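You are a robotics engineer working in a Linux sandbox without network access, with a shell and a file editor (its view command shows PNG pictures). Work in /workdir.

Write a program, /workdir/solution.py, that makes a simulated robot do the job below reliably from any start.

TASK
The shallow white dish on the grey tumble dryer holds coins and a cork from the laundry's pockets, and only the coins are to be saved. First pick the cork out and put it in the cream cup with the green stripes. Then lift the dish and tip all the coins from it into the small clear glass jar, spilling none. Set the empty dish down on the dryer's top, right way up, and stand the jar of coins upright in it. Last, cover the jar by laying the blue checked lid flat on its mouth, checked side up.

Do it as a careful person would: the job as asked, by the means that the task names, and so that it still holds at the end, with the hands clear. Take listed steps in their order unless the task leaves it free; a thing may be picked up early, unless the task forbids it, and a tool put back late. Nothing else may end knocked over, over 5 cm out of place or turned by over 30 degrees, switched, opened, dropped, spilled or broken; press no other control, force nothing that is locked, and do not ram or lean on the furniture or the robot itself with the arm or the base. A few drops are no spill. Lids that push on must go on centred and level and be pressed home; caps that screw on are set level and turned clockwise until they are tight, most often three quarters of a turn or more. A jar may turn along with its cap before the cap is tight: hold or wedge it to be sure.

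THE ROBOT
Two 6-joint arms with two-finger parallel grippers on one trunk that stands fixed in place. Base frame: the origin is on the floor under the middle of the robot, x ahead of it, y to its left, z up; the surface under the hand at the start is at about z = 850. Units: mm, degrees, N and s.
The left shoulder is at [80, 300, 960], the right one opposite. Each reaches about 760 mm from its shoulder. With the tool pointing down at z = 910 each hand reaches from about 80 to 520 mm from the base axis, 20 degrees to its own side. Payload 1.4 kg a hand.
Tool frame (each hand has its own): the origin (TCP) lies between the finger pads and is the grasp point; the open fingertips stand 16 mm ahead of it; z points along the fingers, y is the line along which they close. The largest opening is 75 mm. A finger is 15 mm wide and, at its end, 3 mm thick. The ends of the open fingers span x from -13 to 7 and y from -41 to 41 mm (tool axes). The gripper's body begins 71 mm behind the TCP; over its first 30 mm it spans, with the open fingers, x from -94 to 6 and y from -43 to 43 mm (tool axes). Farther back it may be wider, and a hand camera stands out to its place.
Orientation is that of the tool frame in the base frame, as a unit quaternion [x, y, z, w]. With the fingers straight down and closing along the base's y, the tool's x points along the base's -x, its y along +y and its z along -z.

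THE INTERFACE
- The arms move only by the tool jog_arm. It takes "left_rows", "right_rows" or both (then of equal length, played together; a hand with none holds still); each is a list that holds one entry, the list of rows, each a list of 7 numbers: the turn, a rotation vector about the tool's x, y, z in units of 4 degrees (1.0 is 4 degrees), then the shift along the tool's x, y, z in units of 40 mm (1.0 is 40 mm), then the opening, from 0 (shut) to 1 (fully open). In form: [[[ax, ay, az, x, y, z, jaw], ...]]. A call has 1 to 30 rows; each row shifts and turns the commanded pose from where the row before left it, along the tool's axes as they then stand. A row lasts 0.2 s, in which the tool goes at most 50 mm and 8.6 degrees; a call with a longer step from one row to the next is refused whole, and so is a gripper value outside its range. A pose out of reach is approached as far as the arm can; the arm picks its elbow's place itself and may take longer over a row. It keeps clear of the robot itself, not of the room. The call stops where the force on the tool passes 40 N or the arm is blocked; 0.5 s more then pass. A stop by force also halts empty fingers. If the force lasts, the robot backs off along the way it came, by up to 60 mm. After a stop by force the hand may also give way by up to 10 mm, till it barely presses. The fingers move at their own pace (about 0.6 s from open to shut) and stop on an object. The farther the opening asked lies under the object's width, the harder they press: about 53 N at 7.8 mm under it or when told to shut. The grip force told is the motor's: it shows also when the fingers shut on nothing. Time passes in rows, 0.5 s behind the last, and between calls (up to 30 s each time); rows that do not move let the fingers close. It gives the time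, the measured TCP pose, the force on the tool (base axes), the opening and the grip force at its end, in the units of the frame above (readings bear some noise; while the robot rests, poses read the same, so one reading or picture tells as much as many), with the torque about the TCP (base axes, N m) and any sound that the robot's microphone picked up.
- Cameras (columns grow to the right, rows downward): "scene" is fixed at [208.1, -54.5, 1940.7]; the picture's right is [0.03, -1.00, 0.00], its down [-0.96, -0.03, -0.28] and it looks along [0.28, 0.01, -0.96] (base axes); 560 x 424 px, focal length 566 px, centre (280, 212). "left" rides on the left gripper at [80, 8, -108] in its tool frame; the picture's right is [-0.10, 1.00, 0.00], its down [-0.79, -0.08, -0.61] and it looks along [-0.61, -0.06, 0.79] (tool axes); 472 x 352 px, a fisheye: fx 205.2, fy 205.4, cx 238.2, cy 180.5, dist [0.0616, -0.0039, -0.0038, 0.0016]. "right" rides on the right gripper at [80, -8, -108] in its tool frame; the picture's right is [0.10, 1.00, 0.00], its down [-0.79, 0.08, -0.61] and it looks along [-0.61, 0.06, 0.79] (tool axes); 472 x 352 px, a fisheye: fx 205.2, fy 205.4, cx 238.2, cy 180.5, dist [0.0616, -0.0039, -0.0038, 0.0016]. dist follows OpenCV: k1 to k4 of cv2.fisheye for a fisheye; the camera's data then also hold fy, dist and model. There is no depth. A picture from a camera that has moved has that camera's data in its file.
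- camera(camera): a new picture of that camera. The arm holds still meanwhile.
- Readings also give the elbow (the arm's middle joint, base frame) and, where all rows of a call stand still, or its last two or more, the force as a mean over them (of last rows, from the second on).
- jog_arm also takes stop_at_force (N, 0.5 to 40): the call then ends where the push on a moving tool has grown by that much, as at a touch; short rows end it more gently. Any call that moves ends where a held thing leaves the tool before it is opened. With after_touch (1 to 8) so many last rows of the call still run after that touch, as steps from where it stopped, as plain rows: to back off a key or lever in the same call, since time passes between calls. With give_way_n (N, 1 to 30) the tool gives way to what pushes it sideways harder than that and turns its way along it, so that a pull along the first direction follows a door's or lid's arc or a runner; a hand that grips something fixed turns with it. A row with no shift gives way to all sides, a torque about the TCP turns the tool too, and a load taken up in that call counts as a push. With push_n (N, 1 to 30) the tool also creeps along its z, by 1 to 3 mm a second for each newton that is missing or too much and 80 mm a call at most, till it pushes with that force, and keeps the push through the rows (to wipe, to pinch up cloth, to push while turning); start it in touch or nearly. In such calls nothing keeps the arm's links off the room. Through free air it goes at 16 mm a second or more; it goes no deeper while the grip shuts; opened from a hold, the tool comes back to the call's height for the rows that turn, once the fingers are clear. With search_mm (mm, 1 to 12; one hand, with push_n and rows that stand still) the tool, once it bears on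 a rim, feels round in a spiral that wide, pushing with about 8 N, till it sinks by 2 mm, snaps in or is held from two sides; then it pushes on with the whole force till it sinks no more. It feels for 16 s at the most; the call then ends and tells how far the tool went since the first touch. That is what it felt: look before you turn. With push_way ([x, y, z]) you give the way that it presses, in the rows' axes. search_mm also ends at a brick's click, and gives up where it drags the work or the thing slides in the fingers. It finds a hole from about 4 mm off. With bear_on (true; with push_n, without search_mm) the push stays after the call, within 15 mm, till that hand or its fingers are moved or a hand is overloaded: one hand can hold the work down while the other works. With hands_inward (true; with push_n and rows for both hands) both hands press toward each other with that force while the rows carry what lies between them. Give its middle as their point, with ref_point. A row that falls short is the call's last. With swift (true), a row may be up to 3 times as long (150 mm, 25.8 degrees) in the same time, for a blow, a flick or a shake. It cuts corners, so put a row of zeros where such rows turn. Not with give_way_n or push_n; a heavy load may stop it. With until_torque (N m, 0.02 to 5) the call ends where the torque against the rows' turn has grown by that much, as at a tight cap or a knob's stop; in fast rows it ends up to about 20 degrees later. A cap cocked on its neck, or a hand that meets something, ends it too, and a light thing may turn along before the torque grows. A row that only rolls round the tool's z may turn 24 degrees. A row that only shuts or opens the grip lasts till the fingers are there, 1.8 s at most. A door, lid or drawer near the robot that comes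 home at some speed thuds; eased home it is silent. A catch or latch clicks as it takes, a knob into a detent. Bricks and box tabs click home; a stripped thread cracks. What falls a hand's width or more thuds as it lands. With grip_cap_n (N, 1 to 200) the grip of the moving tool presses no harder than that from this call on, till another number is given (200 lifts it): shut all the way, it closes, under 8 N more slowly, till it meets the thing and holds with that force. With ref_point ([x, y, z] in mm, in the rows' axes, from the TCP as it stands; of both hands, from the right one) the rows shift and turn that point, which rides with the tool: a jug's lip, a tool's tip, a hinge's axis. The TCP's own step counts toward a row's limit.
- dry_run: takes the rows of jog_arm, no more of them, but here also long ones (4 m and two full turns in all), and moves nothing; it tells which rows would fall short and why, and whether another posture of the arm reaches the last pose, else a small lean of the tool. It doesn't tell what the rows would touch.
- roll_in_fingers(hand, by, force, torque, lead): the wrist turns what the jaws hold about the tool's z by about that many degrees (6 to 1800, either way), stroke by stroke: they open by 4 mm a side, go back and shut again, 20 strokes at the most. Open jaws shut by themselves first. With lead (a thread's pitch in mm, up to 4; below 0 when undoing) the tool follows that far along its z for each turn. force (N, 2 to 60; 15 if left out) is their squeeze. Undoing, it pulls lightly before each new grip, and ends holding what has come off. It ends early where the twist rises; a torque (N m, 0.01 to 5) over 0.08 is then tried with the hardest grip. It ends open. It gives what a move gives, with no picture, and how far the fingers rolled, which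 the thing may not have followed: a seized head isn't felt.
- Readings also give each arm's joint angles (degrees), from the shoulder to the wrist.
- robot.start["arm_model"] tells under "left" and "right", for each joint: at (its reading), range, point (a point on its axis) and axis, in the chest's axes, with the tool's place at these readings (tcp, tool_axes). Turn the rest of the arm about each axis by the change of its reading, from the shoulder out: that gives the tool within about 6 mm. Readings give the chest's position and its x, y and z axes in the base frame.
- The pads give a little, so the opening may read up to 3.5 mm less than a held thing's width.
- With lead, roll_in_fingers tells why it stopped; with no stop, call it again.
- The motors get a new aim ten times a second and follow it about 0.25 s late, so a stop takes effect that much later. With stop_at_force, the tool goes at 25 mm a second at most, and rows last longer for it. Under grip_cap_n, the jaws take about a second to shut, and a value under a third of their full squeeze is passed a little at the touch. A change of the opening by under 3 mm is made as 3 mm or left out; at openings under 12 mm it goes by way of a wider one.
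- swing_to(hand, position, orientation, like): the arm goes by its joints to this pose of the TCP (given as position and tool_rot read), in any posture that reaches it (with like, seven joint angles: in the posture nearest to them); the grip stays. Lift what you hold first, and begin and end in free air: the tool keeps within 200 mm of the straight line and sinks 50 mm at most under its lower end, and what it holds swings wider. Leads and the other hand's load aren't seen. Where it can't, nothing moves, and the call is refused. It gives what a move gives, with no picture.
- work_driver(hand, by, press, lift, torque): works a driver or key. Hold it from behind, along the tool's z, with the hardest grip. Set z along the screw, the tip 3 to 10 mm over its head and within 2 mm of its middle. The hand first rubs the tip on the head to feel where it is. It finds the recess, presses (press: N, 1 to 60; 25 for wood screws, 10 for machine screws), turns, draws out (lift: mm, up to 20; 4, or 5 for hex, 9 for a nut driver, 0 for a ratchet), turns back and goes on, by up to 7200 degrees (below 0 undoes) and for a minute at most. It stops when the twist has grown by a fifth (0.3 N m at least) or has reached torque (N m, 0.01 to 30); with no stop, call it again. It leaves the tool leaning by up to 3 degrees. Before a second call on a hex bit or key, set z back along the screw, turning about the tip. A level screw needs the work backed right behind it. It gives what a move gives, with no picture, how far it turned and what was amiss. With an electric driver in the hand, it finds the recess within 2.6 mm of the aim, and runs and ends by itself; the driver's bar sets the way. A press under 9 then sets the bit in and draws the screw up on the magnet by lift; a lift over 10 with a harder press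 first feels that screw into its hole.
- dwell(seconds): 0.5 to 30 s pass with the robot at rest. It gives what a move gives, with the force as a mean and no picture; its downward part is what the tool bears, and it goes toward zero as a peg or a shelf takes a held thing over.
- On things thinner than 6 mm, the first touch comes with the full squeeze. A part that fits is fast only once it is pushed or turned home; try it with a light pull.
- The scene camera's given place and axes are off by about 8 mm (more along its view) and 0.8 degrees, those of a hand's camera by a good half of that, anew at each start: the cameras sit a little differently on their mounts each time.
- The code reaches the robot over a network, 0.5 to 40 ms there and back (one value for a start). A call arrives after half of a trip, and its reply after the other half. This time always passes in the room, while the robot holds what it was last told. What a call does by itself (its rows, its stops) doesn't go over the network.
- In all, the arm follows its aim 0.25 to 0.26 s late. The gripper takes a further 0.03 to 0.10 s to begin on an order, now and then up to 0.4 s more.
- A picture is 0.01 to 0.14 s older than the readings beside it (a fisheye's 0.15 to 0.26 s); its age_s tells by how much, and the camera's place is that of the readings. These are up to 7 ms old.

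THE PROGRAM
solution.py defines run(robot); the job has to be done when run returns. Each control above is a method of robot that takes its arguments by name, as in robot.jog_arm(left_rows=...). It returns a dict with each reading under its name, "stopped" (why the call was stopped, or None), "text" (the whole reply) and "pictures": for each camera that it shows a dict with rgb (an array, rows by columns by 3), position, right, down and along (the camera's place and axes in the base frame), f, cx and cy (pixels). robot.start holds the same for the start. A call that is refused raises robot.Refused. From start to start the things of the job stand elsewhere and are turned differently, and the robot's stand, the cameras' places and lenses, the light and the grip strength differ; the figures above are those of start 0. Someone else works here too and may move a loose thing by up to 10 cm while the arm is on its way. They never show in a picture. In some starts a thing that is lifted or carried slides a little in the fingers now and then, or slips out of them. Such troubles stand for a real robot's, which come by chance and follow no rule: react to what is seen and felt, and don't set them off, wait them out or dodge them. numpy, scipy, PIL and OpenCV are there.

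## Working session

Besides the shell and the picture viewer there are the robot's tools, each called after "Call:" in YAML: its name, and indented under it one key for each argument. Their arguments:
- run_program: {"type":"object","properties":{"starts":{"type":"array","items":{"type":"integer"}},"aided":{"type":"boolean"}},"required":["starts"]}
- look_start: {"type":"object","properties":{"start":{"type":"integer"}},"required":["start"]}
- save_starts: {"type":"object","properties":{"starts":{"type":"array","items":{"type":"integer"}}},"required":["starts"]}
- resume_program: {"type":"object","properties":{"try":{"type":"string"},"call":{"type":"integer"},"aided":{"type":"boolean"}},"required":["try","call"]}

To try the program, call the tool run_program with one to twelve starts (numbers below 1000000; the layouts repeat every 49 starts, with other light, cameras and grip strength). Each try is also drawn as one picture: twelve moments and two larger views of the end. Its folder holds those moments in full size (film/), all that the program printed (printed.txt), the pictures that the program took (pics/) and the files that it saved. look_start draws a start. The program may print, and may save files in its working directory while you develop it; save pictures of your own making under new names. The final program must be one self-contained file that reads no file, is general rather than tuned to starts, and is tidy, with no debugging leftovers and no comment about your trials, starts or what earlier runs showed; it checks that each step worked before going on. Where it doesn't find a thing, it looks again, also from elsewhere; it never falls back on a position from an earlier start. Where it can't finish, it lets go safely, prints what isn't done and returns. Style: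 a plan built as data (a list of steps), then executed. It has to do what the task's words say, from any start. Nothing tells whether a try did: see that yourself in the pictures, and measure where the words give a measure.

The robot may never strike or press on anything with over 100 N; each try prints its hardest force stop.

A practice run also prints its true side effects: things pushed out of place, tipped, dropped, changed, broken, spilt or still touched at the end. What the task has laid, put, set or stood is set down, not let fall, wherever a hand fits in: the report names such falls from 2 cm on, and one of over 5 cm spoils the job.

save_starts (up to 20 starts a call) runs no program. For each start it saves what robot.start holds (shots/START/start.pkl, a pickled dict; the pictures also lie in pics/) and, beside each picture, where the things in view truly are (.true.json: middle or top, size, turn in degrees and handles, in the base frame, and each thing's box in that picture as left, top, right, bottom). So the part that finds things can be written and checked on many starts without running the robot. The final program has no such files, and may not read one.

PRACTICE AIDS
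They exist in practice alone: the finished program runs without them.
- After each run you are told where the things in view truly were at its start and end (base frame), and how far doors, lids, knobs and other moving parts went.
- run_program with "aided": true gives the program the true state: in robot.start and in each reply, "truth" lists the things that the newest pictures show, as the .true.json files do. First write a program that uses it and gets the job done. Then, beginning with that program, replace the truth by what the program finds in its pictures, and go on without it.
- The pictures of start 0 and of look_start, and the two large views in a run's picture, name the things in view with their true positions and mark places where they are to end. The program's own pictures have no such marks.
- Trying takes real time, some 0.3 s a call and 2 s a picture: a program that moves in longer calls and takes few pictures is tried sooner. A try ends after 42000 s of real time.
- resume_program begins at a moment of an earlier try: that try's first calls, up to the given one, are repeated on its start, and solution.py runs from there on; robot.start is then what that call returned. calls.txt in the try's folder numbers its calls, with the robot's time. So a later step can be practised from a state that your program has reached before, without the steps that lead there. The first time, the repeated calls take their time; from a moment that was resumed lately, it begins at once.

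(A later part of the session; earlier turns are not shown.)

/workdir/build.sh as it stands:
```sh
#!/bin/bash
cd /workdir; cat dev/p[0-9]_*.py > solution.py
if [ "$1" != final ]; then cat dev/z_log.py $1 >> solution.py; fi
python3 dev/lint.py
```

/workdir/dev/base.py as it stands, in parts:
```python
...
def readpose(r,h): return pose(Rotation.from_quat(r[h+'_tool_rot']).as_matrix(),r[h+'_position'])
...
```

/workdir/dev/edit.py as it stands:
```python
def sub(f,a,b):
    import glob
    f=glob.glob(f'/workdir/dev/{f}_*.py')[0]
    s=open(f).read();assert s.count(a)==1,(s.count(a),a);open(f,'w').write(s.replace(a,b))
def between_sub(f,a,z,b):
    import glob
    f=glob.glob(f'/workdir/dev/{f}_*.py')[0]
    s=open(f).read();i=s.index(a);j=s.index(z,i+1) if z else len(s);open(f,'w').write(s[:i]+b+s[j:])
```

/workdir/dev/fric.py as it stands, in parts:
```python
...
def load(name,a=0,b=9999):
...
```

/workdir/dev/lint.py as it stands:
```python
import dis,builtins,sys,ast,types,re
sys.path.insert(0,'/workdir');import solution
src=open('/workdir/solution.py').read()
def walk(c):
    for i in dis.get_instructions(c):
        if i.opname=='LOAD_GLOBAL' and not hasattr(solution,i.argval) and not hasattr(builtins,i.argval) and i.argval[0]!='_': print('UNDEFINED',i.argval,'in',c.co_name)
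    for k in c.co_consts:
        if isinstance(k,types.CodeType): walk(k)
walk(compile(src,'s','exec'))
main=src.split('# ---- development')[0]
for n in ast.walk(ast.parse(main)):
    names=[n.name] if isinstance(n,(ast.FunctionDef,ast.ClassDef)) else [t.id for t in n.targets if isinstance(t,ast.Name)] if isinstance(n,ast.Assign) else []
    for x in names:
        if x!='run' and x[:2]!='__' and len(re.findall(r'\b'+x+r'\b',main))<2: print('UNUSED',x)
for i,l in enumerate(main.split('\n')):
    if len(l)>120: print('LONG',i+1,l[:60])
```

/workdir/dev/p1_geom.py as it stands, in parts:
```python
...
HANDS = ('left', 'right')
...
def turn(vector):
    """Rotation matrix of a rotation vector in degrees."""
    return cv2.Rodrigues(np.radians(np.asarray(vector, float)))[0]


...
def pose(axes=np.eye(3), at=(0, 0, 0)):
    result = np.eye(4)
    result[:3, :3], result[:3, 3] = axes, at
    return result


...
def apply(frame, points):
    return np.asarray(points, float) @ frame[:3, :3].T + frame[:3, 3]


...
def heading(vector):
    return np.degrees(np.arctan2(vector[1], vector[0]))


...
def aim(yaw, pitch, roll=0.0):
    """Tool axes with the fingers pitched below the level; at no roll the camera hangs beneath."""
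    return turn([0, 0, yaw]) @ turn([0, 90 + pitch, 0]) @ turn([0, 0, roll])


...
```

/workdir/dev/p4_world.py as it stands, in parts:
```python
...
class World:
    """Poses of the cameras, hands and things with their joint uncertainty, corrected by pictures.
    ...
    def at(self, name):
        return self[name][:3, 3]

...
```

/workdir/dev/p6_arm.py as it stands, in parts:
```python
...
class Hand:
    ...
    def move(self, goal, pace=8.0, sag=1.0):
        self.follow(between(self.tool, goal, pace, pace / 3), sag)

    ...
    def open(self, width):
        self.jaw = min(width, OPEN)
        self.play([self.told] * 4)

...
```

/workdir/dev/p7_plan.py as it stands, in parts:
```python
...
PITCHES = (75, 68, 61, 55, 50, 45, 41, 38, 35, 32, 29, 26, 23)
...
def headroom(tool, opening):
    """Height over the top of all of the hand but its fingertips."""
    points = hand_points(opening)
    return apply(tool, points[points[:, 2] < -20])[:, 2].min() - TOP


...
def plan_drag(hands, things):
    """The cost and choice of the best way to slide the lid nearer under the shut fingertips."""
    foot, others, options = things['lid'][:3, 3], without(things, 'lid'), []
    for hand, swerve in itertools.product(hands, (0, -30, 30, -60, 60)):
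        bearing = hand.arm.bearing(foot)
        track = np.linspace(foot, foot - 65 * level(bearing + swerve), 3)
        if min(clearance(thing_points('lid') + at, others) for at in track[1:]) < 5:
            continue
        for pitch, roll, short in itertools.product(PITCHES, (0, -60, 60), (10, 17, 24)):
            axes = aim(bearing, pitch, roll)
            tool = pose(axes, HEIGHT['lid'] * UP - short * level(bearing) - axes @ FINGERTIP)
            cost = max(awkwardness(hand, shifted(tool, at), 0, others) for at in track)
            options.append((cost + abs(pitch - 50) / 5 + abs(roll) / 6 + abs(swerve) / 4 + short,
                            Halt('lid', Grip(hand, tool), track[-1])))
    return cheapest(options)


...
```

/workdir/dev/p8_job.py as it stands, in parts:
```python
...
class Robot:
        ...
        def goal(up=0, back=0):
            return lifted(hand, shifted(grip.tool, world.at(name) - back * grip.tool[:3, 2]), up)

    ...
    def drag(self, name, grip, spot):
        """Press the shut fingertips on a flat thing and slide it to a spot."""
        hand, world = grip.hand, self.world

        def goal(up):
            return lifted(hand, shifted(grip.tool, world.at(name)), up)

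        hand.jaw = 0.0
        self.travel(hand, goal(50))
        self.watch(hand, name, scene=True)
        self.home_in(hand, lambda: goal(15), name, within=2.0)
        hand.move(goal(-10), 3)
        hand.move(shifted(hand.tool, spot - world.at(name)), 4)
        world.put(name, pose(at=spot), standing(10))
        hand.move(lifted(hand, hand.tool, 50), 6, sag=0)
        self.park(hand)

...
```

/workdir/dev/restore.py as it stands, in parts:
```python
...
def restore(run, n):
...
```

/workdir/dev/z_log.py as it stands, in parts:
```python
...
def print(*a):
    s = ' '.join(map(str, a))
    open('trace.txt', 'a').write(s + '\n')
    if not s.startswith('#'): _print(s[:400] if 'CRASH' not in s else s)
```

```bash
cd /workdir && cat dev/p9_steps.py; cat dev/z_resume.py; cat runs/039_start114/trace.txt | head -80
```

```text
# ---------------------------------------------------------------- the steps and their checks

HALT_COST = {**dict.fromkeys(PROFILE, 25), 'dish': 45}


def get_ready(bot):
    """Raise the hands, learn from the fingers how their cameras sit, and find all things."""
    for hand in bot.hands:
        if not bot.parked(hand):
            hand.move(lifted(hand, hand.tool, max(0, TOP + 120 - hand.tool[2, 3])), 25)
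            hand.move(bot.aloft(hand, 0, 330), 20)
            bot.world.adopt(bot.world.fitted([(bot.view(hand.name), hand.name)])[0])
            bot.park(hand)
    bot.survey(*bot.wanted)


def all_found(bot):
    return not bot.missing


def take(bot, name, plan, *movable):
    """Pick a thing up by the grip that plan(things) gives; if none is good, first shift a movable thing."""
    if bot.holder(name):
        return bot.holder(name)
    cost, grip = plan(bot.things)
    best = cost, None
    for other in movable:
        if best[0] > HALT_COST[other] + 35:
            detour, halt = plan_halt(bot.hands, bot.top, other, bot.things, plan)
            best = cheapest([best, (detour + HALT_COST[other], halt)])
    halt = best[1]
    if halt:
        bot.stand(bot.pick_up(halt.name, halt.grip), lambda: halt.spot)
        bot.survey(halt.name, name)
        grip = plan(bot.things)[1]
    if grip is None:
        raise Setback(f'no hand can bring the {name} to its place')
    return bot.pick_up(name, grip)


def move_cork(bot):
    world = bot.world
    if 'cork' not in world and cork_in_cup(bot):
        return
    bot.survey('cork', 'cup')
    hand = take(bot, 'cork', partial(plan_cork, bot.hands), 'cork', 'dish')

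    def lowest():
        tool = into_cup(hand, world.local['cork'], bot.things)[1]
        if tool is None:
            bot.set_aside(hand)
            raise Setback('the cork has to be taken anew')
        return lambda: shifted(tool, world.at('cup'))

    bot.travel(hand, bot.clear_of_things(hand, lowest()()))
    bot.watch(hand, 'cup')
    bot.put_down(hand, lowest(), 'cup', hover=30)


def cork_in_cup(bot):
    """The cork shows in the cup or, since the cup's wall may hide it, left the hand there and is nowhere else."""
    def over_cup(place):
        return np.linalg.norm((place - bot.world.at('cup'))[:2]) < RADIUS['cup']

    bot.lose('cork')
    bot.clear_hands()
    view = bot.look('scene')[0][0]
    if warm_share(bot.world, view, 'cup') < 0.04:
        if not over_cup(bot.world.at('cork') if bot.find(view, 'cork') else bot.last_place['cork']):
            return False
    bot.world.forget('cork')
    bot.wanted = [name for name in bot.wanted if name != 'cork']
    return True


def coins_in(bot, views):
    return [coin for view in views for coin in find_coins(bot.world, view) or []]


def heap(coins):
    """The middle of the coins on the dish's floor."""
    return np.mean(coins, axis=0) * (1, 1, 0) if coins else np.zeros(3)


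def tip_coins(bot):
    world = bot.world
    bot.survey('dish', 'jar')
    coins = world['dish'][:3, :3] @ heap(coins_in(bot, [bot.view('scene')]))
    hand = take(bot, 'dish', lambda things: plan_pour(bot.hands, things, coins), 'jar')
    coins = heap(coins_in(bot, bot.look(hand.name, 'scene')[0]))
    pour = best_pour(hand, world.local['dish'], bot.things, coins)[1]
    if pour is None:
        bot.set_aside(hand)
        raise Setback('the dish has to be taken anew')
    lanes = [-RADIUS['coin'], RADIUS['coin']]

    def tipped(tilt, up=0.0, back=0.0):
        aside = np.clip(min(lanes) + max(lanes), -7, 7)
        return pouring(pour, tilt, world.at('jar'), (-back, -aside, up)) @ inverse(world.local['dish'])

    def look_at_coins(tilt):
        seen = coins_in(bot, bot.watch(hand, *['jar'] * (tilt < 85), scene=True))
        if tilt < 85:
            lanes.extend(coin @ level(pour.lip + 90) for coin in seen if coin @ level(pour.lip) > 5)
        return seen

    bot.travel(hand, tipped(0, 5, 45))
    bot.watch(hand, 'jar', scene=True)
    bot.take_stock('scene')
    for tilt in (20, 45, 70, 95, FULL_TILT - 5):
        bot.confirm_free(hand, tipped(tilt), 'jar')
    try:
        hand.follow([tipped(tilt, 8, 38 - tilt) for tilt in np.linspace(0, 38, 30)])
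        look_at_coins(38)
        bot.home_in(hand, lambda: tipped(44), 'jar', within=2.0, scene=True)
        for tilt in TILTS:
            if hand.ease(tipped(tilt)) < 0.5 or headroom(tipped(tilt), 10) < 4:
                break
            hand.move(tipped(tilt), 2)
            hand.settle(tipped(tilt), 2.5, 2)
            if not look_at_coins(tilt) and tilt >= FULL_TILT:
                break
    finally:
        if hand.grips('dish'):
            reached = lean(world['dish'])
            hand.follow([tipped(tilt, min(15, reached - tilt), (reached - tilt) / 3)
                         for tilt in np.linspace(reached, 0, 30)])


def coins_in_jar(bot):
    """The dish shows empty, and the jar shows coins."""
    views = bot.look(bot.holder('dish').name, 'scene')[0]
    return not coins_in(bot, views) and any(warm_share(bot.world, view, 'jar') > 0.03 for view in views)


def set_dish_down(bot):
    def drawback(spot):
        things = {**bot.things, 'dish': pose(at=spot)}
        return (min(100, transfer(bot.hands, 'jar', things, spot + FLOOR * UP)[0])
                + min(100, transfer(bot.hands, 'lid', without(things, 'jar'), spot + HEIGHT['jar'] * UP)[0]))

    bot.take_stock('scene')
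    if bot.holder('dish'):
        bot.set_aside(bot.holder('dish'), drawback)


def dish_stands(bot):
    bot.survey('dish')
    return not bot.holder('dish')


def stack(name, onto, bot):
    def foot():
        return bot.world.at(onto) + RESTS[name, onto] * UP

    bot.survey(name, onto)
    hand = take(bot, name, lambda things: transfer(bot.hands, name, things, foot(), [onto]), name)
    bot.stand(hand, foot, onto)


def cover_jar(bot):
    """Lay the lid on the jar; if the fingers cannot get round it where it lies, draw it nearer first."""
    bot.survey('lid')
    if not bot.holder('lid') and not workable_grips(bot.hands, 'lid', bot.things):
        bot.clear_hands()
        halt = plan_drag(bot.hands, bot.things)[1]
        if halt:
            bot.drag(*halt)
    stack('lid', 'jar', bot)


def no_stray_coin(bot):
    """With the hands out of the way, no coin shows on the top."""
    bot.clear_hands()
    bot.world.forget('coin')
    bot.missing.discard('coin')
    place = stray_coin(bot.world, bot.take_stock('scene'), bot.top)
    if place is not None:
        bot.world.put('coin', pose(at=place), standing(2))
    return place is None


def save_stray_coins(bot):
    """Lay any coins that have jumped out back into the dish, and tip them into the jar like the others."""
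    for _ in range(ATTEMPTS):
        if not bot.holder('coin') and no_stray_coin(bot):
            break
        print('A coin has been spilt.')
        stack('coin', 'dish', bot)
        bot.world.forget('coin')
    if 'coin' in bot.handled:
        carry_out(bot, TIPPING)


def stacked(name, onto, within, bot):
    """With the hands out of the way, one thing shows level and centred on the other."""
    bot.clear_hands()
    bot.survey(name)
    offset = bot.world.at(name) - bot.world.at(onto)
    return np.linalg.norm(offset[:2]) < within and abs(offset[2] - RESTS[name, onto]) < 5


# ---------------------------------------------------------------- the plan

Step = namedtuple('Step', 'words act check')
ATTEMPTS = 6

TIPPING = [
    Step('tip the coins into the jar', tip_coins, coins_in_jar),
    Step('set the empty dish down', set_dish_down, dish_stands),
]
PLAN = [
    Step('find the dish, the cork, the cup, the jar and the lid', get_ready, all_found),
    Step('put the cork in the cup', move_cork, cork_in_cup),
    *TIPPING,
    Step('leave no coin on the top', save_stray_coins, no_stray_coin),
    Step('stand the jar in the dish', partial(stack, 'jar', 'dish'), partial(stacked, 'jar', 'dish', 12)),
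    Step('lay the lid on the jar', cover_jar, partial(stacked, 'lid', 'jar', 7)),
]


class Unfinished(Exception):
    """Carries the step that could not be done."""


def succeeds(bot, step, again):
    """Try a step once; tells whether its check holds."""
    try:
        if again:
            bot.recover()
        step.act(bot)
        if step.check(bot):
            return True
        print(f'The check failed: {step.words}.')
    except Setback as setback:
        print(f'Setback: {setback}.')
    return False


def carry_out(bot, steps):
    for step in steps:
        bot.alarms.clear()
        if not any(succeeds(bot, step, attempt > 0) for attempt in range(ATTEMPTS)):
            raise Unfinished(step)


def let_go(bot):
    for act in (bot.recover, bot.clear_hands, bot.release, bot.recover, bot.clear_hands):
        try:
            act()
        except Setback as setback:
            print(f'Setback while letting go: {setback}.')


def run(robot):
    bot = Robot(robot)
    try:
        carry_out(bot, PLAN)
        print('All steps are done.')
    except Unfinished as unfinished:
        let_go(bot)
        print('Not done: ' + '; '.join(step.words for step in PLAN[PLAN.index(*unfinished.args):]) + '.')


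_FROM, _AT, _STEP = '038_start114', 219, 6
def _resumed(robot):
    start, log = _pk.load(open(f'/workdir/runs/{_FROM}/log.pkl', 'rb'))
    robot.start = start; _S['n'] = _AT
    bot = Robot(robot)
    e = [e for e in log if e['kind'] == 'look' and e['n'] <= _AT][-1]
    w = World(); w.__dict__.update(e['after']); bot.world.adopt(w)
    bot.top = e['top']; bot.missing = set(e['extra']['missing']); bot.wanted = e['extra']['wanted']; bot.handled = {'cork', 'dish', 'jar'}
    for h, r, l, ways in zip(bot.hands, e['read'], e['loads'], e['ways']):
        h.read = h.last_seen = r; h.load = l; h.ways = ways
        for j in log:
            if j['kind'] == 'jog' and j['n'] <= _AT and j['hand'] == h.name:
                for row in j['rows'][0]:
                    h.told = h.told @ pose(turn(np.array(row[:3]) * 4), np.array(row[3:6]) * 40); h.jaw = row[6] * OPEN
                if j['reply']['stopped']: h.told = h.reading(j['reply'])
        if l:
            first = [x for x in log if x['kind'] == 'look' and l in x['loads']][0]
            h.first_hold = first['before']['local'][l]
    carry_out(bot, PLAN[_STEP:])
    print('All steps are done.')
_run = _resumed
#220 0s succeeds>cover_jar>survey>take_stock s:dish1.00 s:cup1.00 s:lid1.00 s:jar0.89 dish[  3 -10   0] jar[ 3 -9  0] lid[  2 -10   0]
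#224 254.5s succeeds>cover_jar>drag s:dish1.00 l:cup0.69 s:cup1.00 l:lid0.96 s:lid1.00 s:jar0.91 | dp [ -0.4 -10.2  -5.9] dr [-1.8  2.1 -2.1] w 0.0 dish[  3 -10   0] jar[ 3 -9  0] lid[  2 -10   0]
#229 258.9s succeeds>cover_jar>drag>home_in l:cup0.50 l:lid0.96 | dp [ -1.4 -10.7  -5.4] dr [-1.9  2.1 -2.3] w 0.0 dish[  3 -10   0] jar[ 3 -9  0] lid[  2 -10   0]
#238 275.1s succeeds>cover_jar>stack>survey>take_stock s:dish1.00 s:cup1.00 s:jar0.89 dish[  3 -10   0] jar[ 3 -9  0] lid[-61   5   0]
  !! setback #238 succeeds>cover_jar>stack>take: ('no hand can bring the lid to its place',)
Setback: no hand can bring the lid to its place.
#239 275.1s succeeds>cover_jar>survey>take_stock s:dish1.00 s:cup1.00 s:lid1.00 s:jar0.89 dish[  3 -10   0] jar[ 3 -9  0] lid[  3 -10   0]
#243 282.1s succeeds>cover_jar>drag s:dish1.00 l:cup0.62 s:cup1.00 l:lid0.96 s:lid1.00 s:jar0.93 | dp [ -0.6 -11.5  -5.8] dr [-2.2  2.2 -2.3] w 0.0 dish[  3 -10   0] jar[ 3 -9  0] lid[  2 -10   0]
#246 285.1s succeeds>cover_jar>drag>home_in l:cup0.47 l:lid0.95 | dp [ -1.3 -11.   -5.6] dr [-2.4  2.2 -2.7] w 0.0 dish[  3 -10   0] jar[ 3 -9  0] lid[  2 -10   0]
#255 301.2s succeeds>cover_jar>stack>survey>take_stock s:dish1.00 s:cup1.00 s:jar0.98 dish[  3 -10   0] jar[ 3 -9  0] lid[-62   5   0]
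  !! setback #255 succeeds>cover_jar>stack>take: ('no hand can bring the lid to its place',)
Setback: no hand can bring the lid to its place.
#256 301.2s succeeds>cover_jar>survey>take_stock s:dish1.00 s:cup1.00 s:lid1.00 s:jar0.98 dish[  3 -10   0] jar[ 3 -9  0] lid[  2 -10   0]
#260 308.1s succeeds>cover_jar>drag s:dish1.00 l:cup0.65 s:cup1.00 l:lid0.96 s:lid1.00 s:jar0.98 | dp [ -0.5 -11.2  -6.1] dr [-3.3  2.1 -2.9] w 0.0 dish[  3 -10   0] jar[ 3 -9  0] lid[  2 -10   0]
#263 311.2s succeeds>cover_jar>drag>home_in l:cup0.47 l:lid0.95 | dp [ -1.8 -12.3  -5.8] dr [-3.   2.1 -3. ] w 0.0 dish[  3 -10  -1] jar[ 3 -9  0] lid[  2 -10   0]
#272 327.7s succeeds>cover_jar>stack>survey>take_stock s:dish1.00 s:cup1.00 s:jar0.98 dish[  3 -10  -1] jar[ 3 -9  0] lid[-62   5   0]
  !! setback #272 succeeds>cover_jar>stack>take: ('no hand can bring the lid to its place',)
Setback: no hand can bring the lid to its place.
#273 327.7s succeeds>cover_jar>survey>take_stock s:dish1.00 s:cup1.00 s:lid1.00 s:jar0.98 dish[  3 -10  -1] jar[ 3 -9  0] lid[  2 -10   0]
#277 334.8s succeeds>cover_jar>drag s:dish1.00 l:cup0.64 s:cup1.00 l:lid0.96 s:lid1.00 s:jar0.98 | dp [ -1.  -11.3  -6.2] dr [-2.9  2.1 -2.7] w 0.0 dish[  3 -10  -1] jar[ 3 -9  0] lid[  2 -10   0]
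#280 337.8s succeeds>cover_jar>drag>home_in l:cup0.54 l:lid0.93 | dp [ -1.5 -10.1  -5.8] dr [-2.8  2.1 -3. ] w 0.0 dish[  3 -10  -1] jar[ 3 -9  0] lid[  2 -10   0]
#289 354.3s succeeds>cover_jar>stack>survey>take_stock s:dish1.00 s:cup1.00 s:jar0.98 dish[  3 -10  -1] jar[ 3 -9  0] lid[-62   5   0]
  !! setback #289 succeeds>cover_jar>stack>take: ('no hand can bring the lid to its place',)
Setback: no hand can bring the lid to its place.
#290 354.3s succeeds>cover_jar>survey>take_stock s:dish1.00 s:cup1.00 s:lid1.00 s:jar0.98 dish[  3 -10  -1] jar[ 3 -9  0] lid[  2 -10   0]
#294 361.3s succeeds>cover_jar>drag s:dish1.00 l:cup0.62 s:cup1.00 l:lid0.98 s:lid1.00 s:jar0.98 | dp [ -1.1 -12.3  -6.2] dr [-3.7  2.  -3.2] w 0.0 dish[  3 -10  -1] jar[ 3 -9  0] lid[  2 -11   0]
#301 367.2s succeeds>cover_jar>drag>home_in l:lid0.95 | dp [ -2.1 -12.   -7.1] dr [-3.4  2.1 -3.5] w 0.0 dish[  3 -10  -1] jar[ 3 -9  0] lid[  2 -11  -1]
#314 386.8s succeeds>cover_jar>stack>survey>take_stock s:dish1.00 s:cup1.00 s:jar0.98 dish[  3 -10  -1] jar[ 3 -9  0] lid[-61   5   0]
  !! setback #314 succeeds>cover_jar>stack>take: ('no hand can bring the lid to its place',)
Setback: no hand can bring the lid to its place.
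#315 386.8s succeeds>cover_jar>survey>take_stock s:dish1.00 s:cup1.00 s:lid1.00 s:jar0.98 dish[  3 -10  -1] jar[ 3 -9  0] lid[  2 -10   0]
#319 393.8s succeeds>cover_jar>drag s:dish1.00 l:cup0.71 s:cup1.00 l:lid0.98 s:lid1.00 s:jar0.98 | dp [ -1.  -11.3  -6.1] dr [-2.7  2.2 -2.8] w 0.0 dish[  3 -10  -1] jar[ 2 -9  0] lid[  2 -11   0]
#325 399.1s succeeds>cover_jar>drag>home_in l:cup0.51 l:lid0.95 | dp [-1.7 -9.8 -5.9] dr [-2.6  2.2 -2.9] w 0.0 dish[  3 -10  -1] jar[ 2 -9  0] lid[  2 -11   0]
#336 417.2s succeeds>cover_jar>stack>survey>take_stock s:dish1.00 s:cup1.00 s:jar0.98 dish[  3 -10  -1] jar[ 2 -9  0] lid[-61   4   0]
  !! setback #336 succeeds>cover_jar>stack>take: ('no hand can bring the lid to its place',)
Setback: no hand can bring the lid to its place.
!! CRASH Traceback (most recent call last):
  File "solution.py", line 1910, in run
    try: _run(robot)
         ~~~~^^^^^^^
  File "solution.py", line 1940, in _resumed
    carry_out(bot, PLAN[_STEP:])
    ~~~~~~~~~^^^^^^^^^^^^^^^^^^^
  File "solution.py", line 1843, in carry_out
    raise Unfinished(step)
<run_path>.Unfinished: Step(words='lay the lid on the jar', act=<function cover_jar at 0x7f38777820c0>, check=functools.partial(<function stacked at 0x7f38777822a0>, 'lid', 'jar', 7))
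```

```bash
cd /workdir && cat dev/jogs.py; python3 dev/jogs.py 039_start114 221 238
```

```text
exec(open('/workdir/dev/base.py').read())
run_=sorted(glob.glob(f'/workdir/runs/{sys.argv[1]}*'))[0]
start,L=pickle.load(open(run_+'/log.pkl','rb'))
a,b=int(sys.argv[2]),int(sys.argv[3])
told={h:readpose(start,h) for h in HANDS}
np.set_printoptions(suppress=True,linewidth=200)
for e in L:
    if e['kind']=='jog':
        h=e['hand'];r=e['reply'];t0=told[h].copy()
        for row in (e['rows'] or [[]])[0]:
            told[h]=told[h]@pose(turn(np.array(row[:3])*4),np.array(row[3:6])*40)
        rd=readpose(r,h)
        if a<=e['n']<=b:
            print(e['n'],e['where'][-22:],len(e['rows'][0]) if e['rows'] else 0,'cmd',(told[h][:3,3]-t0[:3,3]).round(1),'at',r[h+'_position'],'lag',(rd[:3,3]-told[h][:3,3]).round(1),turn_vector(rd[:3,:3]@told[h][:3,:3].T).round(1),'F',np.round(r[h+'_wrist_force']),'w',r[h+'_grip_width'],*( [np.delete(np.round(r[h+'_joint angles']),2)] if len(sys.argv)>4 else []))
        if r['stopped'] or gap(rd,told[h])[0]>50: told[h]=rd
221 >cover_jar>drag>travel 21 cmd [  36.1 -553.3 -106. ] at [735.1, 147.5, 926.8] lag [300.9 403.4 147.3] [  9.  -24.9  40.7] F [-17.   4.  -1.] w 0.0
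222 r_jar>drag>travel>rest 1 cmd [0. 0. 0.] at [735.7, 148.2, 926.9] lag [0.6 0.7 0.1] [ 0.1 -0.   0.1] F [-8.  3. -1.] w 0.0
225 ag>home_in>settle>move 6 cmd [ -4.8   8.9 -33.4] at [730.0, 156.3, 897.7] lag [-0.3 -0.1  4.3] [ 0.1 -0.3  0. ] F [-16.   4.  -1.] w 0.0
226 me_in>settle>move>rest 1 cmd [0. 0. 0.] at [729.9, 156.6, 897.3] lag [-0.4  0.2  3.9] [ 0.2 -0.2  0.1] F [-9.  1. -0.] w 0.0
227 ag>home_in>settle>move 1 cmd [ 1.5 -3.7 -1.2] at [731.8, 154.3, 895.3] lag [-0.   1.6  3.1] [0.3 0.2 0.1] F [-13.   3.  -1.] w 0.0
228 me_in>settle>move>rest 1 cmd [0. 0. 0.] at [731.9, 154.3, 895.6] lag [0.1 1.6 3.4] [ 0.4  0.2 -0. ] F [-9.  2. -0.] w 0.0
230 ds>cover_jar>drag>move 9 cmd [ -1.6   0.  -31.1] at [735.3, 152.6, 879.2] lag [ 5.1 -0.2 18.1] [-0.2 -1.8 -0. ] F [-2.  1.  1.] w 0.0
231 ver_jar>drag>move>rest 1 cmd [0. 0. 0.] at [735.3, 152.6, 879.3] lag [ 5.1 -0.2 18.2] [-0.2 -1.8 -0. ] F [-1. -1.  3.] w 0.0
232 ds>cover_jar>drag>move 18 cmd [-61.7  15.4  15.4] at [672.2, 166.9, 874.2] lag [ 3.7 -1.3 -2.3] [ 0.1 -0.1 -0.2] F [10. -2. -0.] w 0.0
233 ver_jar>drag>move>rest 1 cmd [0. 0. 0.] at [672.0, 167.0, 874.0] lag [ 3.5 -1.2 -2.5] [ 0.1 -0.1 -0.2] F [ 7. -2. -0.] w 0.0
234 ds>cover_jar>drag>move 9 cmd [ 5.4 -1.2 59.5] at [673.1, 168.1, 920.8] lag [ -0.9   1.1 -15.2] [ 0.4  1.7 -0. ] F [-0.  0. -3.] w 0.0
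235 ver_jar>drag>move>rest 1 cmd [0. 0. 0.] at [673.1, 168.1, 920.8] lag [ -0.9   1.1 -15.2] [ 0.4  1.7 -0. ] F [ 0. -1. -2.] w 0.0
236 r_jar>drag>park>travel 19 cmd [-365.6  342.7   62.8] at [314.3, 512.5, 1002.6] lag [5.9 2.8 3.8] [ 0.4  0.3 -0.4] F [4. 2. 2.] w 0.0
237 >drag>park>travel>rest 1 cmd [0. 0. 0.] at [314.3, 512.4, 1002.6] lag [5.9 2.7 3.8] [ 0.3  0.5 -0.4] F [2. 1. 1.] w 0.0
```

```bash
cd /workdir && cat dev/p3_shapes.py dev/restore.py; cat dev/t_short.py
```

```text
# ---------------------------------------------------------------- shapes

# Each thing is a solid of revolution: (radius, height) from its foot to its top.
PROFILE = {
    'dish': np.array([(36.0, 0.0), (54.5, 22.8)]),
    'cup': np.array([(24.0, 0.0), (37.0, 15.0), (44.0, 35.0), (46.9, 56.2)]),
    'lid': np.array([(32.9, 0.0), (33.2, 7.0), (32.5, 9.0)]),
    'cork': np.array([(11.4, 0.5), (11.1, 37.8)]),
    'jar': np.array([(24.8, 1.5), (26.8, 5.0), (26.7, 54.0), (23.9, 67.4)]),
    'coin': np.array([(12.0, 0.0), (12.0, 2.0)]),
}
RADIUS = {name: profile[:, 0].max() for name, profile in PROFILE.items()}
HEIGHT = {name: profile[-1, 1] for name, profile in PROFILE.items()}
FLOOR = 8.0                 # of the dish, above its foot
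COIN_AREA = 441.0
# How high one thing's foot is over another's when it rests in or on it.
RESTS = {('cork', 'dish'): FLOOR, ('coin', 'dish'): FLOOR, ('jar', 'dish'): FLOOR,
         ('cork', 'cup'): 5.0, ('lid', 'jar'): 68.0}
DISH_SKIN = np.array([(33.3, 0.0), (54.4, 22.5), (53.1, 24.0)])
CUP_STRIPE = np.array([(44.3, 42.4), (45.5, 50.8)])

# Points on an edge, its direction there, the way to its inner side, and that side's tint.
Edges = namedtuple('Edges', 'points along inward tint')


def join(*parts):
    return Edges(*(np.concatenate(field) for field in zip(*parts)))


def pick(edges, keep):
    return Edges(*(field[keep] for field in edges))


def ring(radius, z, tint, count=48, inward=None):
    points, outward = circle(radius, z, count), circle(1, 0, count)
    inward = -outward if inward is None else np.tile(inward, (count, 1))
    return Edges(points, np.cross(UP, outward), inward, np.full(count, tint))


def outline(profile, eye, tint, count=56):
    """The silhouette of a solid of revolution seen from a point in its own frame."""
    points = np.vstack([circle(radius, z) for radius, z in profile])
    middle = points.mean(0)
    sight = unit(middle - eye)
    across = np.linalg.svd(sight[None])[2][1:]
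    flat = (points - eye) @ across.T / np.maximum((points - eye) @ sight, 1.0)[:, None]
    loop = cv2.convexHull(np.float32(flat * 1000), returnPoints=False)[:, 0]
    loop = np.r_[loop, loop[0]]
    run = np.r_[0, np.cumsum(np.linalg.norm(np.diff(flat[loop], axis=0), axis=1))]
    marks = (np.arange(count) + 0.5) * run[-1] / count
    found = np.stack([np.interp(marks, run, axis) for axis in points[loop].T], 1)
    along = unit(np.diff(points[loop], axis=0))[np.searchsorted(run, marks) - 1]
    return Edges(found, along, unit(middle - found), np.full(count, tint))


def finger_edges(opening):
    """The outlines of both fingers as their own hand's camera sees them, in the tool frame."""
    back = np.array([(7, 1.8, 14), (7, 4.3, 2), (7, 6.2, -10), (7, 9.6, -20), (7, 14.8, -32), (7, 19.7, -44)])
    pad = np.array([(-8, 0.1, 13), (-28, 1.1, -8), (-48, 2.9, -28)])
    parts = []
    for side, (corners, way, count) in itertools.product((-1, 1), ((back, -1, 4), (pad, 1, 7))):
        corners = (corners + (0, opening / 2, 0)) * (1, side, 1)
        for a, b in zip(corners, corners[1:]):
            share = (np.arange(count)[:, None] + 0.5) / count
            parts.append(Edges(a + share * (b - a), np.tile(unit(b - a), (count, 1)),
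                               np.tile([0.0, side * way, 0.0], (count, 1)), np.full(count, 'dark')))
    return join(*parts)


def thing_edges(name, eye, held):
    """The edges by which a thing is known, as seen from a point in its own frame."""
    if name == 'dish':
        return outline(DISH_SKIN, eye, 'either', 64) if held else ring(*PROFILE[name][-1], 'light', 64)
    if name == 'cup':
        stripe = join(ring(*CUP_STRIPE[0], 'green', inward=UP), ring(*CUP_STRIPE[1], 'green', inward=-UP))
        facing = np.sum(unit(stripe.points * (1, 1, 0) - 6 * UP) * unit(eye - stripe.points), axis=1)
        return join(ring(*PROFILE[name][-1], 'light'), pick(stripe, facing > 0.3))
    if name == 'coin':
        return ring(*PROFILE[name][-1], 'metal', 40)
    if name == 'jar':
        return outline(PROFILE[name], eye, 'glass', 72)
    return outline(PROFILE[name], eye, 'blue' if name == 'lid' else 'brown')


def traceable(name, eye, held):
    """Whether those edges can be relied on: not metal or glass between the fingers, nor a rim seen edge on."""
    if held:
        return name not in ('coin', 'jar')
    return name != 'dish' or unit(eye - HEIGHT[name] * UP)[2] > 0.25


def hides(name, points, eye):
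    """Which points a thing hides from the eye, all in its frame; vessels are open at the top."""
    march = points[:, None] + unit(eye - points)[:, None] * np.arange(2, 240, 3.0)[:, None]
    radius, z = np.hypot(march[..., 0], march[..., 1]), march[..., 2]
    inside = radius < np.interp(z, PROFILE[name][:, 1] + 0.5, PROFILE[name][:, 0] + 1, left=0, right=0)
    inside &= np.arange(2, 240, 3.0) < np.linalg.norm(eye - points, axis=1)[:, None]
    if name in ('dish', 'cup'):
        return (inside[:, :-1] & ~inside[:, 1:] & (z[:, 1:] < HEIGHT[name] + 1)).any(1) | (
            inside.any(1) & ~inside[:, 0])
    return inside.any(1)


def gripper_blocks(opening):
    """Convex blocks that enclose the gripper, as corner points in the tool frame."""
    sections = [(17, -7, 2.5), (-12, -32, 7), (-42, -66, 20), (-72, -100, 26)]
    blocks = [np.array(list(itertools.product((-96, 6), (-46, 46), (-58, -100))), float),
              np.vstack([circle(32, z, 10) + (-44, 0, 0) for z in (-100, -135)])]
    for side, pair in itertools.product((-1, 1), zip(sections, sections[1:])):
        blocks.append(np.array([(x, side * (opening / 2 + y), z)
                                for z, far, thick in pair for x in (far, 7) for y in (0, thick)]))
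    return blocks
exec(open('/workdir/dev/base.py').read())
class Fake:
    class Refused(Exception): pass
def restore(run, n):
    start, log = pickle.load(open(f'/workdir/runs/{run}/log.pkl','rb'))
    f = Fake(); f.start = start
    bot = Robot(f)
    e = [e for e in log if e['kind']=='look' and e['n']<=n][-1]
    w = World(); w.__dict__.update(e['after']); bot.world.adopt(w)
    bot.top = e['top']; bot.missing=set(e['extra']['missing']); bot.wanted=e['extra']['wanted']
    for h, r, l in zip(bot.hands, e['read'], e['loads']): h.read = h.told = h.last_seen = r; h.load = l
    return bot, log, e
exec(open('/workdir/dev/restore.py').read())
out=[]
for r in sorted(glob.glob('/workdir/runs/0[234]*')):
    try: start,log=pickle.load(open(r+'/log.pkl','rb'))
    except Exception: continue
    for k,j in enumerate(log):
        if j.get('kind')=='jog' and j['where'].endswith('shut') and 'stack' in j['where']:
            e=[x for x in log[:k] if x['kind']=='look'][-1]; w=World(); w.__dict__.update(e['after']); h=j['hand']
            if 'lid' not in w: continue
            r0=e['read'][HANDS.index(h)]; rd=readpose(j['reply'],h)
            t=pose(rd[:3,:3]@r0[:3,:3].T@w[h][:3,:3],rd[:3,3]+w.at(h)-r0[:3,3]); c=turn([0,0,-heading(t[:3,2])])@(apply(t,(7,0,16))-w.at('lid'))
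            if np.linalg.norm(c)<30: out.append((round(c[0],1),round(c[2]),round(np.degrees(np.arcsin(-t[2,2]))),j['reply'][h+'_grip_width']))
out.sort(); print(len(out)); print(' '.join('%s/z%s/p%s:%s'%o for o in out[:26])); print(sorted(o[3] for o in out)[:12])
```

```bash
cd /workdir && cat > dev/t_drag.py <<'EOF'
exec(open('/workdir/dev/restore.py').read())
np.set_printoptions(suppress=True,precision=1,linewidth=200)
run=sys.argv[1]; n0=int(sys.argv[2])
start,log=pickle.load(open(f'/workdir/runs/{run}/log.pkl','rb'))
e=[x for x in log if x['kind']=='look' and x['n']<=n0][-1]; w=World(); w.__dict__.update(e['after'])
for j in log:
    if j['kind']=='jog' and n0-2<j['n']<n0+int(sys.argv[3]):
        h=j['hand']; r0=e['read'][HANDS.index(h)]; rd=readpose(j['reply'],h)
        t=pose(rd[:3,:3]@r0[:3,:3].T@w[h][:3,:3],rd[:3,3]+w.at(h)-r0[:3,3]); c=turn([0,0,-heading(t[:3,2])])@(apply(t,(7,0,16))-w.at('lid'))
        print(j['n'],'corner',c,'pitch',round(np.degrees(np.arcsin(-t[2,2])),1),'rollz',round(np.degrees(np.arcsin(t[2,1])),1),'headroom',round(headroom(t,0),1),j['reply'][h+'_moment'],j['reply'][h+'_grip_width'],[ (x['name'],x.get('middle')) for x in j['reply'].get('truth',[]) if 'lid' in x['name']][:1])
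EOF
python3 dev/t_drag.py 039_start114 229 6; python3 dev/t_drag.py 039_start114 246 6; grep -n "pick_up" runs/038_start114/trace.txt | tail -8 | cut -c1-250; python3 dev/t_short.py
```

```text
228 corner [-10.5   0.2  25.2] pitch 35.2 rollz -0.0 headroom 24.6 [0.0, -0.05, -0.02] 0.0 [('spare jam lid', None)]
230 corner [-6.4 -0.7  9.1] pitch 33.5 rollz -0.1 headroom 3.5 [0.02, 0.07, -0.04] 0.0 [('spare jam lid', None)]
231 corner [-6.4 -0.7  9.2] pitch 33.5 rollz -0.1 headroom 3.6 [0.0, 0.11, 0.0] 0.0 [('spare jam lid', None)]
232 corner [-71.1  -1.5   4. ] pitch 33.7 rollz -0.2 headroom -0.9 [0.1, 0.28, 0.03] 0.0 [('spare jam lid', None)]
233 corner [-71.3  -1.4   3.8] pitch 33.7 rollz -0.2 headroom -1.1 [0.05, 0.14, 0.07] 0.0 [('spare jam lid', None)]
234 corner [-70.6  -0.1  50.6] pitch 34.0 rollz -0.2 headroom 46.4 [0.0, -0.1, 0.03] 0.0 [('spare jam lid', None)]
245 corner [-11.   -1.4  25.2] pitch 35.1 rollz -0.2 headroom 24.1 [0.0, -0.12, 0.02] 0.0 [('spare jam lid', None)]
247 corner [-5.1 -0.1  8.8] pitch 33.5 rollz -0.1 headroom 3.4 [0.04, 0.08, 0.0] 0.0 [('spare jam lid', None)]
248 corner [-5.1 -0.1  8.9] pitch 33.6 rollz -0.2 headroom 3.7 [0.0, 0.06, 0.0] 0.0 [('spare jam lid', None)]
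249 corner [-69.3   1.4   3.4] pitch 34.1 rollz 0.1 headroom -0.6 [0.16, 0.21, 0.12] 0.0 [('spare jam lid', None)]
250 corner [-69.4   1.5   3.3] pitch 34.1 rollz 0.1 headroom -0.7 [0.05, 0.17, 0.09] 0.0 [('spare jam lid', None)]
251 corner [-69.7   2.5  50.2] pitch 34.3 rollz 0.2 headroom 47.0 [0.04, -0.09, 0.01] 0.0 [('spare jam lid', None)]
52:#187 212.8s succeeds>stack>take>pick_up>home_in l:cup0.60 l:lid1.00 l:jar0.56 | dp [-3.2 -4.7 -3.7] dr [ 0.4  1.4 -1.1] w 74.9 dish[  3 -10  -1] jar[ 2 -9 -1] lid[ 2 -9  0]
53:#190 215.8s succeeds>stack>take>pick_up>home_in l:cup0.58 l:lid1.00 l:jar0.63 | dp [-2.3 -5.8 -6. ] dr [-0.2  1.3 -0.9] w 74.9 dish[  3 -10  -1] jar[ 2 -9 -1] lid[ 2 -9  0]
54:#198 224.2s succeeds>stack>take>pick_up l:cup0.57 l:lid0.96 | dp [-1.7 -4.5 -5.5] dr [-0.5  1.4 -1.4] w 52.0 dish[  3 -10  -1] jar[ 2 -9 -1]t1/1 lid[ 2 -9  0]
62:#222 251.2s succeeds>stack>take>pick_up l:cup0.78 l:lid0.98 | dp [ -0.  -10.1  -6.3] dr [-1.2  1.9 -2. ] w 74.9 dish[  3 -10   0] jar[ 3 -9  0] lid[  2 -10  -1]
63:#223 251.2s succeeds>stack>take>pick_up>take_stock s:dish1.00 s:cup1.00 s:jar0.90 dish[  3 -10   0] jar[ 3 -9  0] lid[  2 -10  -1]
64:#231 258.3s succeeds>stack>take>pick_up>home_in l:cup0.50 l:lid0.93 | dp [ -1.2 -10.2  -7.2] dr [-1.5  2.1 -2. ] w 74.9 dish[  3 -10   0] jar[ 3 -9  0] lid[  3 -10  -1]
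65:#241 265.8s succeeds>stack>take>pick_up>home_in l:cup0.50 l:lid0.94 | dp [ -1.7 -10.5  -6.9] dr [-1.2  2.  -1.8] w 74.9 dish[  3 -10   0] jar[ 3 -9  0] lid[ 3 -9 -1]
66:  !! setback #242 succeeds>stack>take>pick_up: ('the fingers missed the lid',)
75
-9.3/z1/p38:0.0 -8.0/z4/p38:61.9 -7.4/z1/p38:61.9 -5.6/z0/p38:62.0 -5.1/z2/p68:64.0 -3.9/z0/p68:62.3 -3.8/z2/p68:61.8 -3.7/z0/p68:63.1 -3.7/z1/p68:63.9 -3.6/z1/p61:64.6 -3.5/z0/p61:62.0 -3.5/z0/p68:63.0 -3.4/z2/p68:62.3 -3.3/z1/p68:63.4 -3.2/z1/p68:62.8 -3.2/z4/p74:64.7 -3.1/z0/p68:62.4 -3.1/z1/p68:65.0 -3.1/z2/p68:64.5 -3.1/z3/p61:62.6 -2.7/z1/p61:64.6 -2.5/z0/p61:64.7 -2.4/z1/p61:62.2 -2.4/z1/p68:62.9 -2.3/z0/p61:62.0 -2.3/z1/p61:64.0
[0.0, 61.8, 61.8, 61.8, 61.9, 61.9, 62.0, 62.0, 62.0, 62.0, 62.1, 62.2]
```

```bash
cd /workdir && ls runs/039_start114 runs/039_start114/film; sed -n 225,236p runs/039_start114/calls.txt | cut -c1-200
```

```text
runs/039_start114:
calls.txt
film
film.png
log.pkl
pics
printed.txt
solution.py
trace.txt

runs/039_start114/film:
00_0s.png
01_39s.png
02_76s.png
03_114s.png
04_167s.png
05_244s.png
06_269s.png
07_302s.png
08_354s.png
09_381s.png
10_394s.png
11_417s.png
225 256.8 s jog_arm
226 257.5 s jog_arm
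227 258.2 s jog_arm
228 258.9 s jog_arm
229 258.9 s camera
230 261.4 s jog_arm
231 262.1 s jog_arm
232 266.3 s jog_arm
233 267.0 s jog_arm
234 269.3 s jog_arm
235 270.0 s jog_arm
236 274.4 s jog_arm
```

```bash
cd /workdir && cat > /tmp/e.py <<'EOF'
exec(open('/workdir/dev/edit.py').read())
sub('p8','hand.move(goal(-10), 3)','hand.move(goal(-24), 3)')
sub('p7',"""        for pitch, roll, short in itertools.product(PITCHES, (0, -60, 60), (10, 17, 24)):
            axes = aim(bearing, pitch, roll)
""","""        for pitch, short in itertools.product((60, 50, 45, 41, 38), (12, 18, 24)):
            axes = aim(bearing, pitch)
""")
sub('p7',"""cost + abs(pitch - 50) / 5 + abs(roll) / 6 + abs(swerve) / 4 + short,
                            Halt""","""cost + abs(swerve) / 4 + short - pitch, Halt""")
EOF
python3 /tmp/e.py; ./build.sh dev/z_resume.py
```

```text
(no output)
```

Call:
resume_program:
  try: "038_start114"
  call: 219
  aided: true

```text
start 114: the program ran to its end; ended at 419 s after 116 calls; force stops 0; side effects: none; picture: runs/040_start114/film.png
truly, at the start (base frame, mm): cork middle [662.0, -152.0, 878.0], turned -90.0 degrees; rinsed cider cup middle [731.0, -14.0, 879.0], turned -3.0 degrees; trinket dish middle [650.0, -170.0, 862.0], turned -90.0 degrees; yoghurt jar middle [585.0, 12.0, 884.0], turned 73.0 degrees; coin middle [644.0, -184.0, 863.0], turned -170.0 degrees; coin middle [666.0, -186.0, 861.0], turned -51.0 degrees; tumble dryer top top [585.0, 0.0, 850.0], turned -90.0 degrees; spare jam lid middle [747.0, 149.0, 855.0], turned 81.0 degrees; tumble dryer water tank middle [368.0, 188.0, 768.0], slid to 0.0 (shut 0.0, open 200.0); tumble dryer program dial middle [286.0, 5.0, 776.0], turned to 0.0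 degrees (shut 0.0, open 315.0); washing machine program dial middle [296.0, 655.0, 776.0], turned to 0.0 degrees (shut 0.0, open 315.0); guest towel middle [570.0, 650.0, 861.0], its own corners [[354.0, 776.0, 853.0], [355.0, 768.0, 859.0], [352.0, 763.0, 864.0], [370.0, 770.0, 870.0]], 26% lying open
truly, at the end (base frame, mm): cork middle [725.0, -11.0, 874.0], turned -129.0 degrees; rinsed cider cup middle [731.0, -14.0, 879.0], turned -2.0 degrees; trinket dish middle [468.0, 113.0, 862.0], turned -63.0 degrees; yoghurt jar middle [466.0, 116.0, 892.0], turned 76.0 degrees; coin middle [475.0, 122.0, 866.0], turned 130.0 degrees; coin middle [456.0, 118.0, 865.0], turned -34.0 degrees; tumble dryer top top [585.0, 0.0, 850.0], turned -90.0 degrees; spare jam lid middle [749.0, 149.0, 855.0], turned 81.0 degrees; guest towel middle [570.0, 650.0, 861.0], its own corners [[354.0, 776.0, 853.0], [355.0, 768.0, 859.0], [352.0, 763.0, 864.0], [370.0, 770.0, 870.0]], 26% lying open; tumble dryer water tank middle [368.0, 188.0, 768.0], slid to 0.0 (shut 0.0, open 200.0)
truly, parts that move: tumble dryer water tank slides from 0 (shut) to 200 (open) mm: 0 at the start, 0 to 0 on the way, 0 at the end; tumble dryer program dial turns from 0 (shut) to 315 (open) degrees: 0 at the start, 0 to 0 on the way, 0 at the end; washing machine program dial turns from 0 (shut) to 315 (open) degrees: 0 at the start, 0 to 0 on the way, 0 at the end; washing machine power button slides from 0 (shut) to 2 (open) mm: -0 at the start, -0 to -0 on the way, -0 at the end; washing machine start button slides from 0 (shut) to 2 (open) mm: -0 at the start, -0 to -0 on the way, -0 at the end; washing machine soap drawer slides from 0 (shut) to 200 (open) mm: 0 at the start, 0 to 0 on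 the way, 0 at the end
  !! setback #241 succeeds>cover_jar>stack>take: ('no hand can bring the lid to its place',)
Setback: no hand can bring the lid to its place.
  !! setback #258 succeeds>cover_jar>stack>take: ('no hand can bring the lid to its place',)
Setback: no hand can bring the lid to its place.
  !! setback #277 succeeds>cover_jar>stack>take: ('no hand can bring the lid to its place',)
Setback: no hand can bring the lid to its place.
  !! setback #297 succeeds>cover_jar>stack>take: ('no hand can bring the lid to its place',)
Setback: no hand can bring the lid to its place.
  !! setback #316 succeeds>cover_jar>stack>take: ('no hand can bring the lid to its place',)
Setback: no hand can bring the lid to its place.
  !! setback #335 succeeds>cover_jar>stack>take: ('no hand can bring the lid to its place',)
Setback: no hand can bring the lid to its place.
!! CRASH Traceback (most recent call last):
  File "solution.py", line 1909, in run
    try: _run(robot)
         ~~~~^^^^^^^
  File "solution.py", line 1939, in _resumed
    carry_out(bot, PLAN[_STEP:])
    ~~~~~~~~~^^^^^^^^^^^^^^^^^^^
  File "solution.py", line 1842, in carry_out
    raise Unfinished(step)
<run_path>.Unfinished: Step(words='lay the lid on the jar', act=<function cover_jar at 0x7fe7248fa160>, check=functools.partial(<function stacked at 0x7fe7248fa340>, 'lid', 'jar', 7))
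```

```bash
cd /workdir; python3 dev/jogs.py 040_start114 228 240; n=$(grep "drag>home_in" runs/040_start114/trace.txt | head -3 | cut -d' ' -f1 | tr -d '#' | awk '$1<241' | tail -1); echo $n; python3 dev/t_drag.py 040_start114 $n 10
```

```text
228 me_in>settle>move>rest 1 cmd [0. 0. 0.] at [723.0, 157.0, 890.9] lag [0.1 1.5 1.8] [ 0.4 -0.3  0. ] F [-10.   2.  -0.] w 0.0
229 ag>home_in>settle>move 1 cmd [ 1.4 -1.4 10.4] at [724.5, 156.4, 894.1] lag [ 0.2  2.3 -5.4] [ 0.5  0.3 -0.1] F [13. -3.  1.] w 0.0
230 me_in>settle>move>rest 1 cmd [0. 0. 0.] at [724.1, 155.9, 892.6] lag [-0.2  1.8 -6.9] [ 0.5  0.5 -0.1] F [ 2. -0.  0.] w 0.0
231 me_in>settle>move>rest 1 cmd [0. 0. 0.] at [724.1, 155.9, 892.6] lag [-0.2  1.8 -6.9] [ 0.5  0.5 -0.1] F [ 4. -1.  0.] w 0.0
233 ds>cover_jar>drag>move 12 cmd [ -1.5   0.8 -47.6] at [735.9, 152.7, 878.9] lag [13.1 -2.2 27. ] [-0.9 -4.4  0.2] F [ 6. -1.  3.] w 0.0
234 ver_jar>drag>move>rest 1 cmd [0. 0. 0.] at [735.9, 152.7, 878.9] lag [13.1 -2.2 27. ] [-0.9 -4.4  0.2] F [ 5. -1.  4.] w 0.0
235 ds>cover_jar>drag>move 19 cmd [-61.9  15.   15.8] at [668.0, 167.1, 869.9] lag [ 7.1 -2.8  2.3] [-0.2 -1.6 -0. ] F [ 8. -1. -0.] w 0.0
236 ver_jar>drag>move>rest 1 cmd [0. 0. 0.] at [668.0, 167.2, 869.7] lag [ 7.1 -2.7  2.1] [-0.2 -1.6 -0. ] F [ 6. -1.  0.] w 0.0
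237 ds>cover_jar>drag>move 9 cmd [ 8.9 -2.6 64.5] at [667.3, 167.1, 915.9] lag [ -2.6  -0.2 -16.2] [ 0.4  1.5 -0.2] F [ 8. -1. -2.] w 0.0
238 ver_jar>drag>move>rest 1 cmd [0. 0. 0.] at [667.4, 167.4, 915.7] lag [ -2.5   0.1 -16.4] [ 0.4  1.6 -0.1] F [ 3. -0. -2.] w 0.0
239 r_jar>drag>park>travel 19 cmd [-361.1  342.8   69.1] at [314.1, 512.8, 1000.4] lag [ 5.3  2.7 -0.8] [ 0.4  0.  -0.4] F [3. 2. 1.] w 0.0
240 >drag>park>travel>rest 1 cmd [0. 0. 0.] at [314.1, 512.8, 1000.4] lag [ 5.3  2.7 -0.8] [ 0.4  0.  -0.4] F [3. 1. 1.] w 0.0
232
231 corner [-18.8   0.7  20.8] pitch 38.2 rollz -0.0 headroom 28.6 [0.0, 0.01, 0.02] 0.0 [('spare jam lid', None)]
233 corner [-5.5 -0.1  7.7] pitch 34.0 rollz -0.1 headroom 3.6 [-0.01, 0.06, 0.02] 0.0 [('spare jam lid', None)]
234 corner [-5.5 -0.1  7.7] pitch 34.0 rollz -0.1 headroom 3.6 [0.02, 0.08, 0.01] 0.0 [('spare jam lid', None)]
235 corner [-75.2  -1.4  -1.5] pitch 35.5 rollz -0.1 headroom -1.5 [-0.01, 0.02, 0.06] 0.0 [('spare jam lid', None)]
236 corner [-75.3  -1.4  -1.7] pitch 35.5 rollz -0.1 headroom -1.7 [-0.03, 0.02, 0.08] 0.0 [('spare jam lid', None)]
237 corner [-76.   -2.   44.4] pitch 35.8 rollz -0.1 headroom 45.5 [0.03, 0.01, -0.02] 0.0 [('spare jam lid', None)]
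238 corner [-76.   -1.6  44.2] pitch 35.8 rollz -0.1 headroom 45.2 [0.01, 0.0, 0.04] 0.0 [('spare jam lid', None)]
239 corner [-44.1 566.3 126.5] pitch 66.3 rollz 1.0 headroom 165.7 [0.04, -0.03, 0.0] 0.0 [('spare jam lid', None)]
240 corner [-44.1 566.3 126.5] pitch 66.3 rollz 1.0 headroom 165.7 [-0.01, -0.05, -0.02] 0.0 [('spare jam lid', None)]
```

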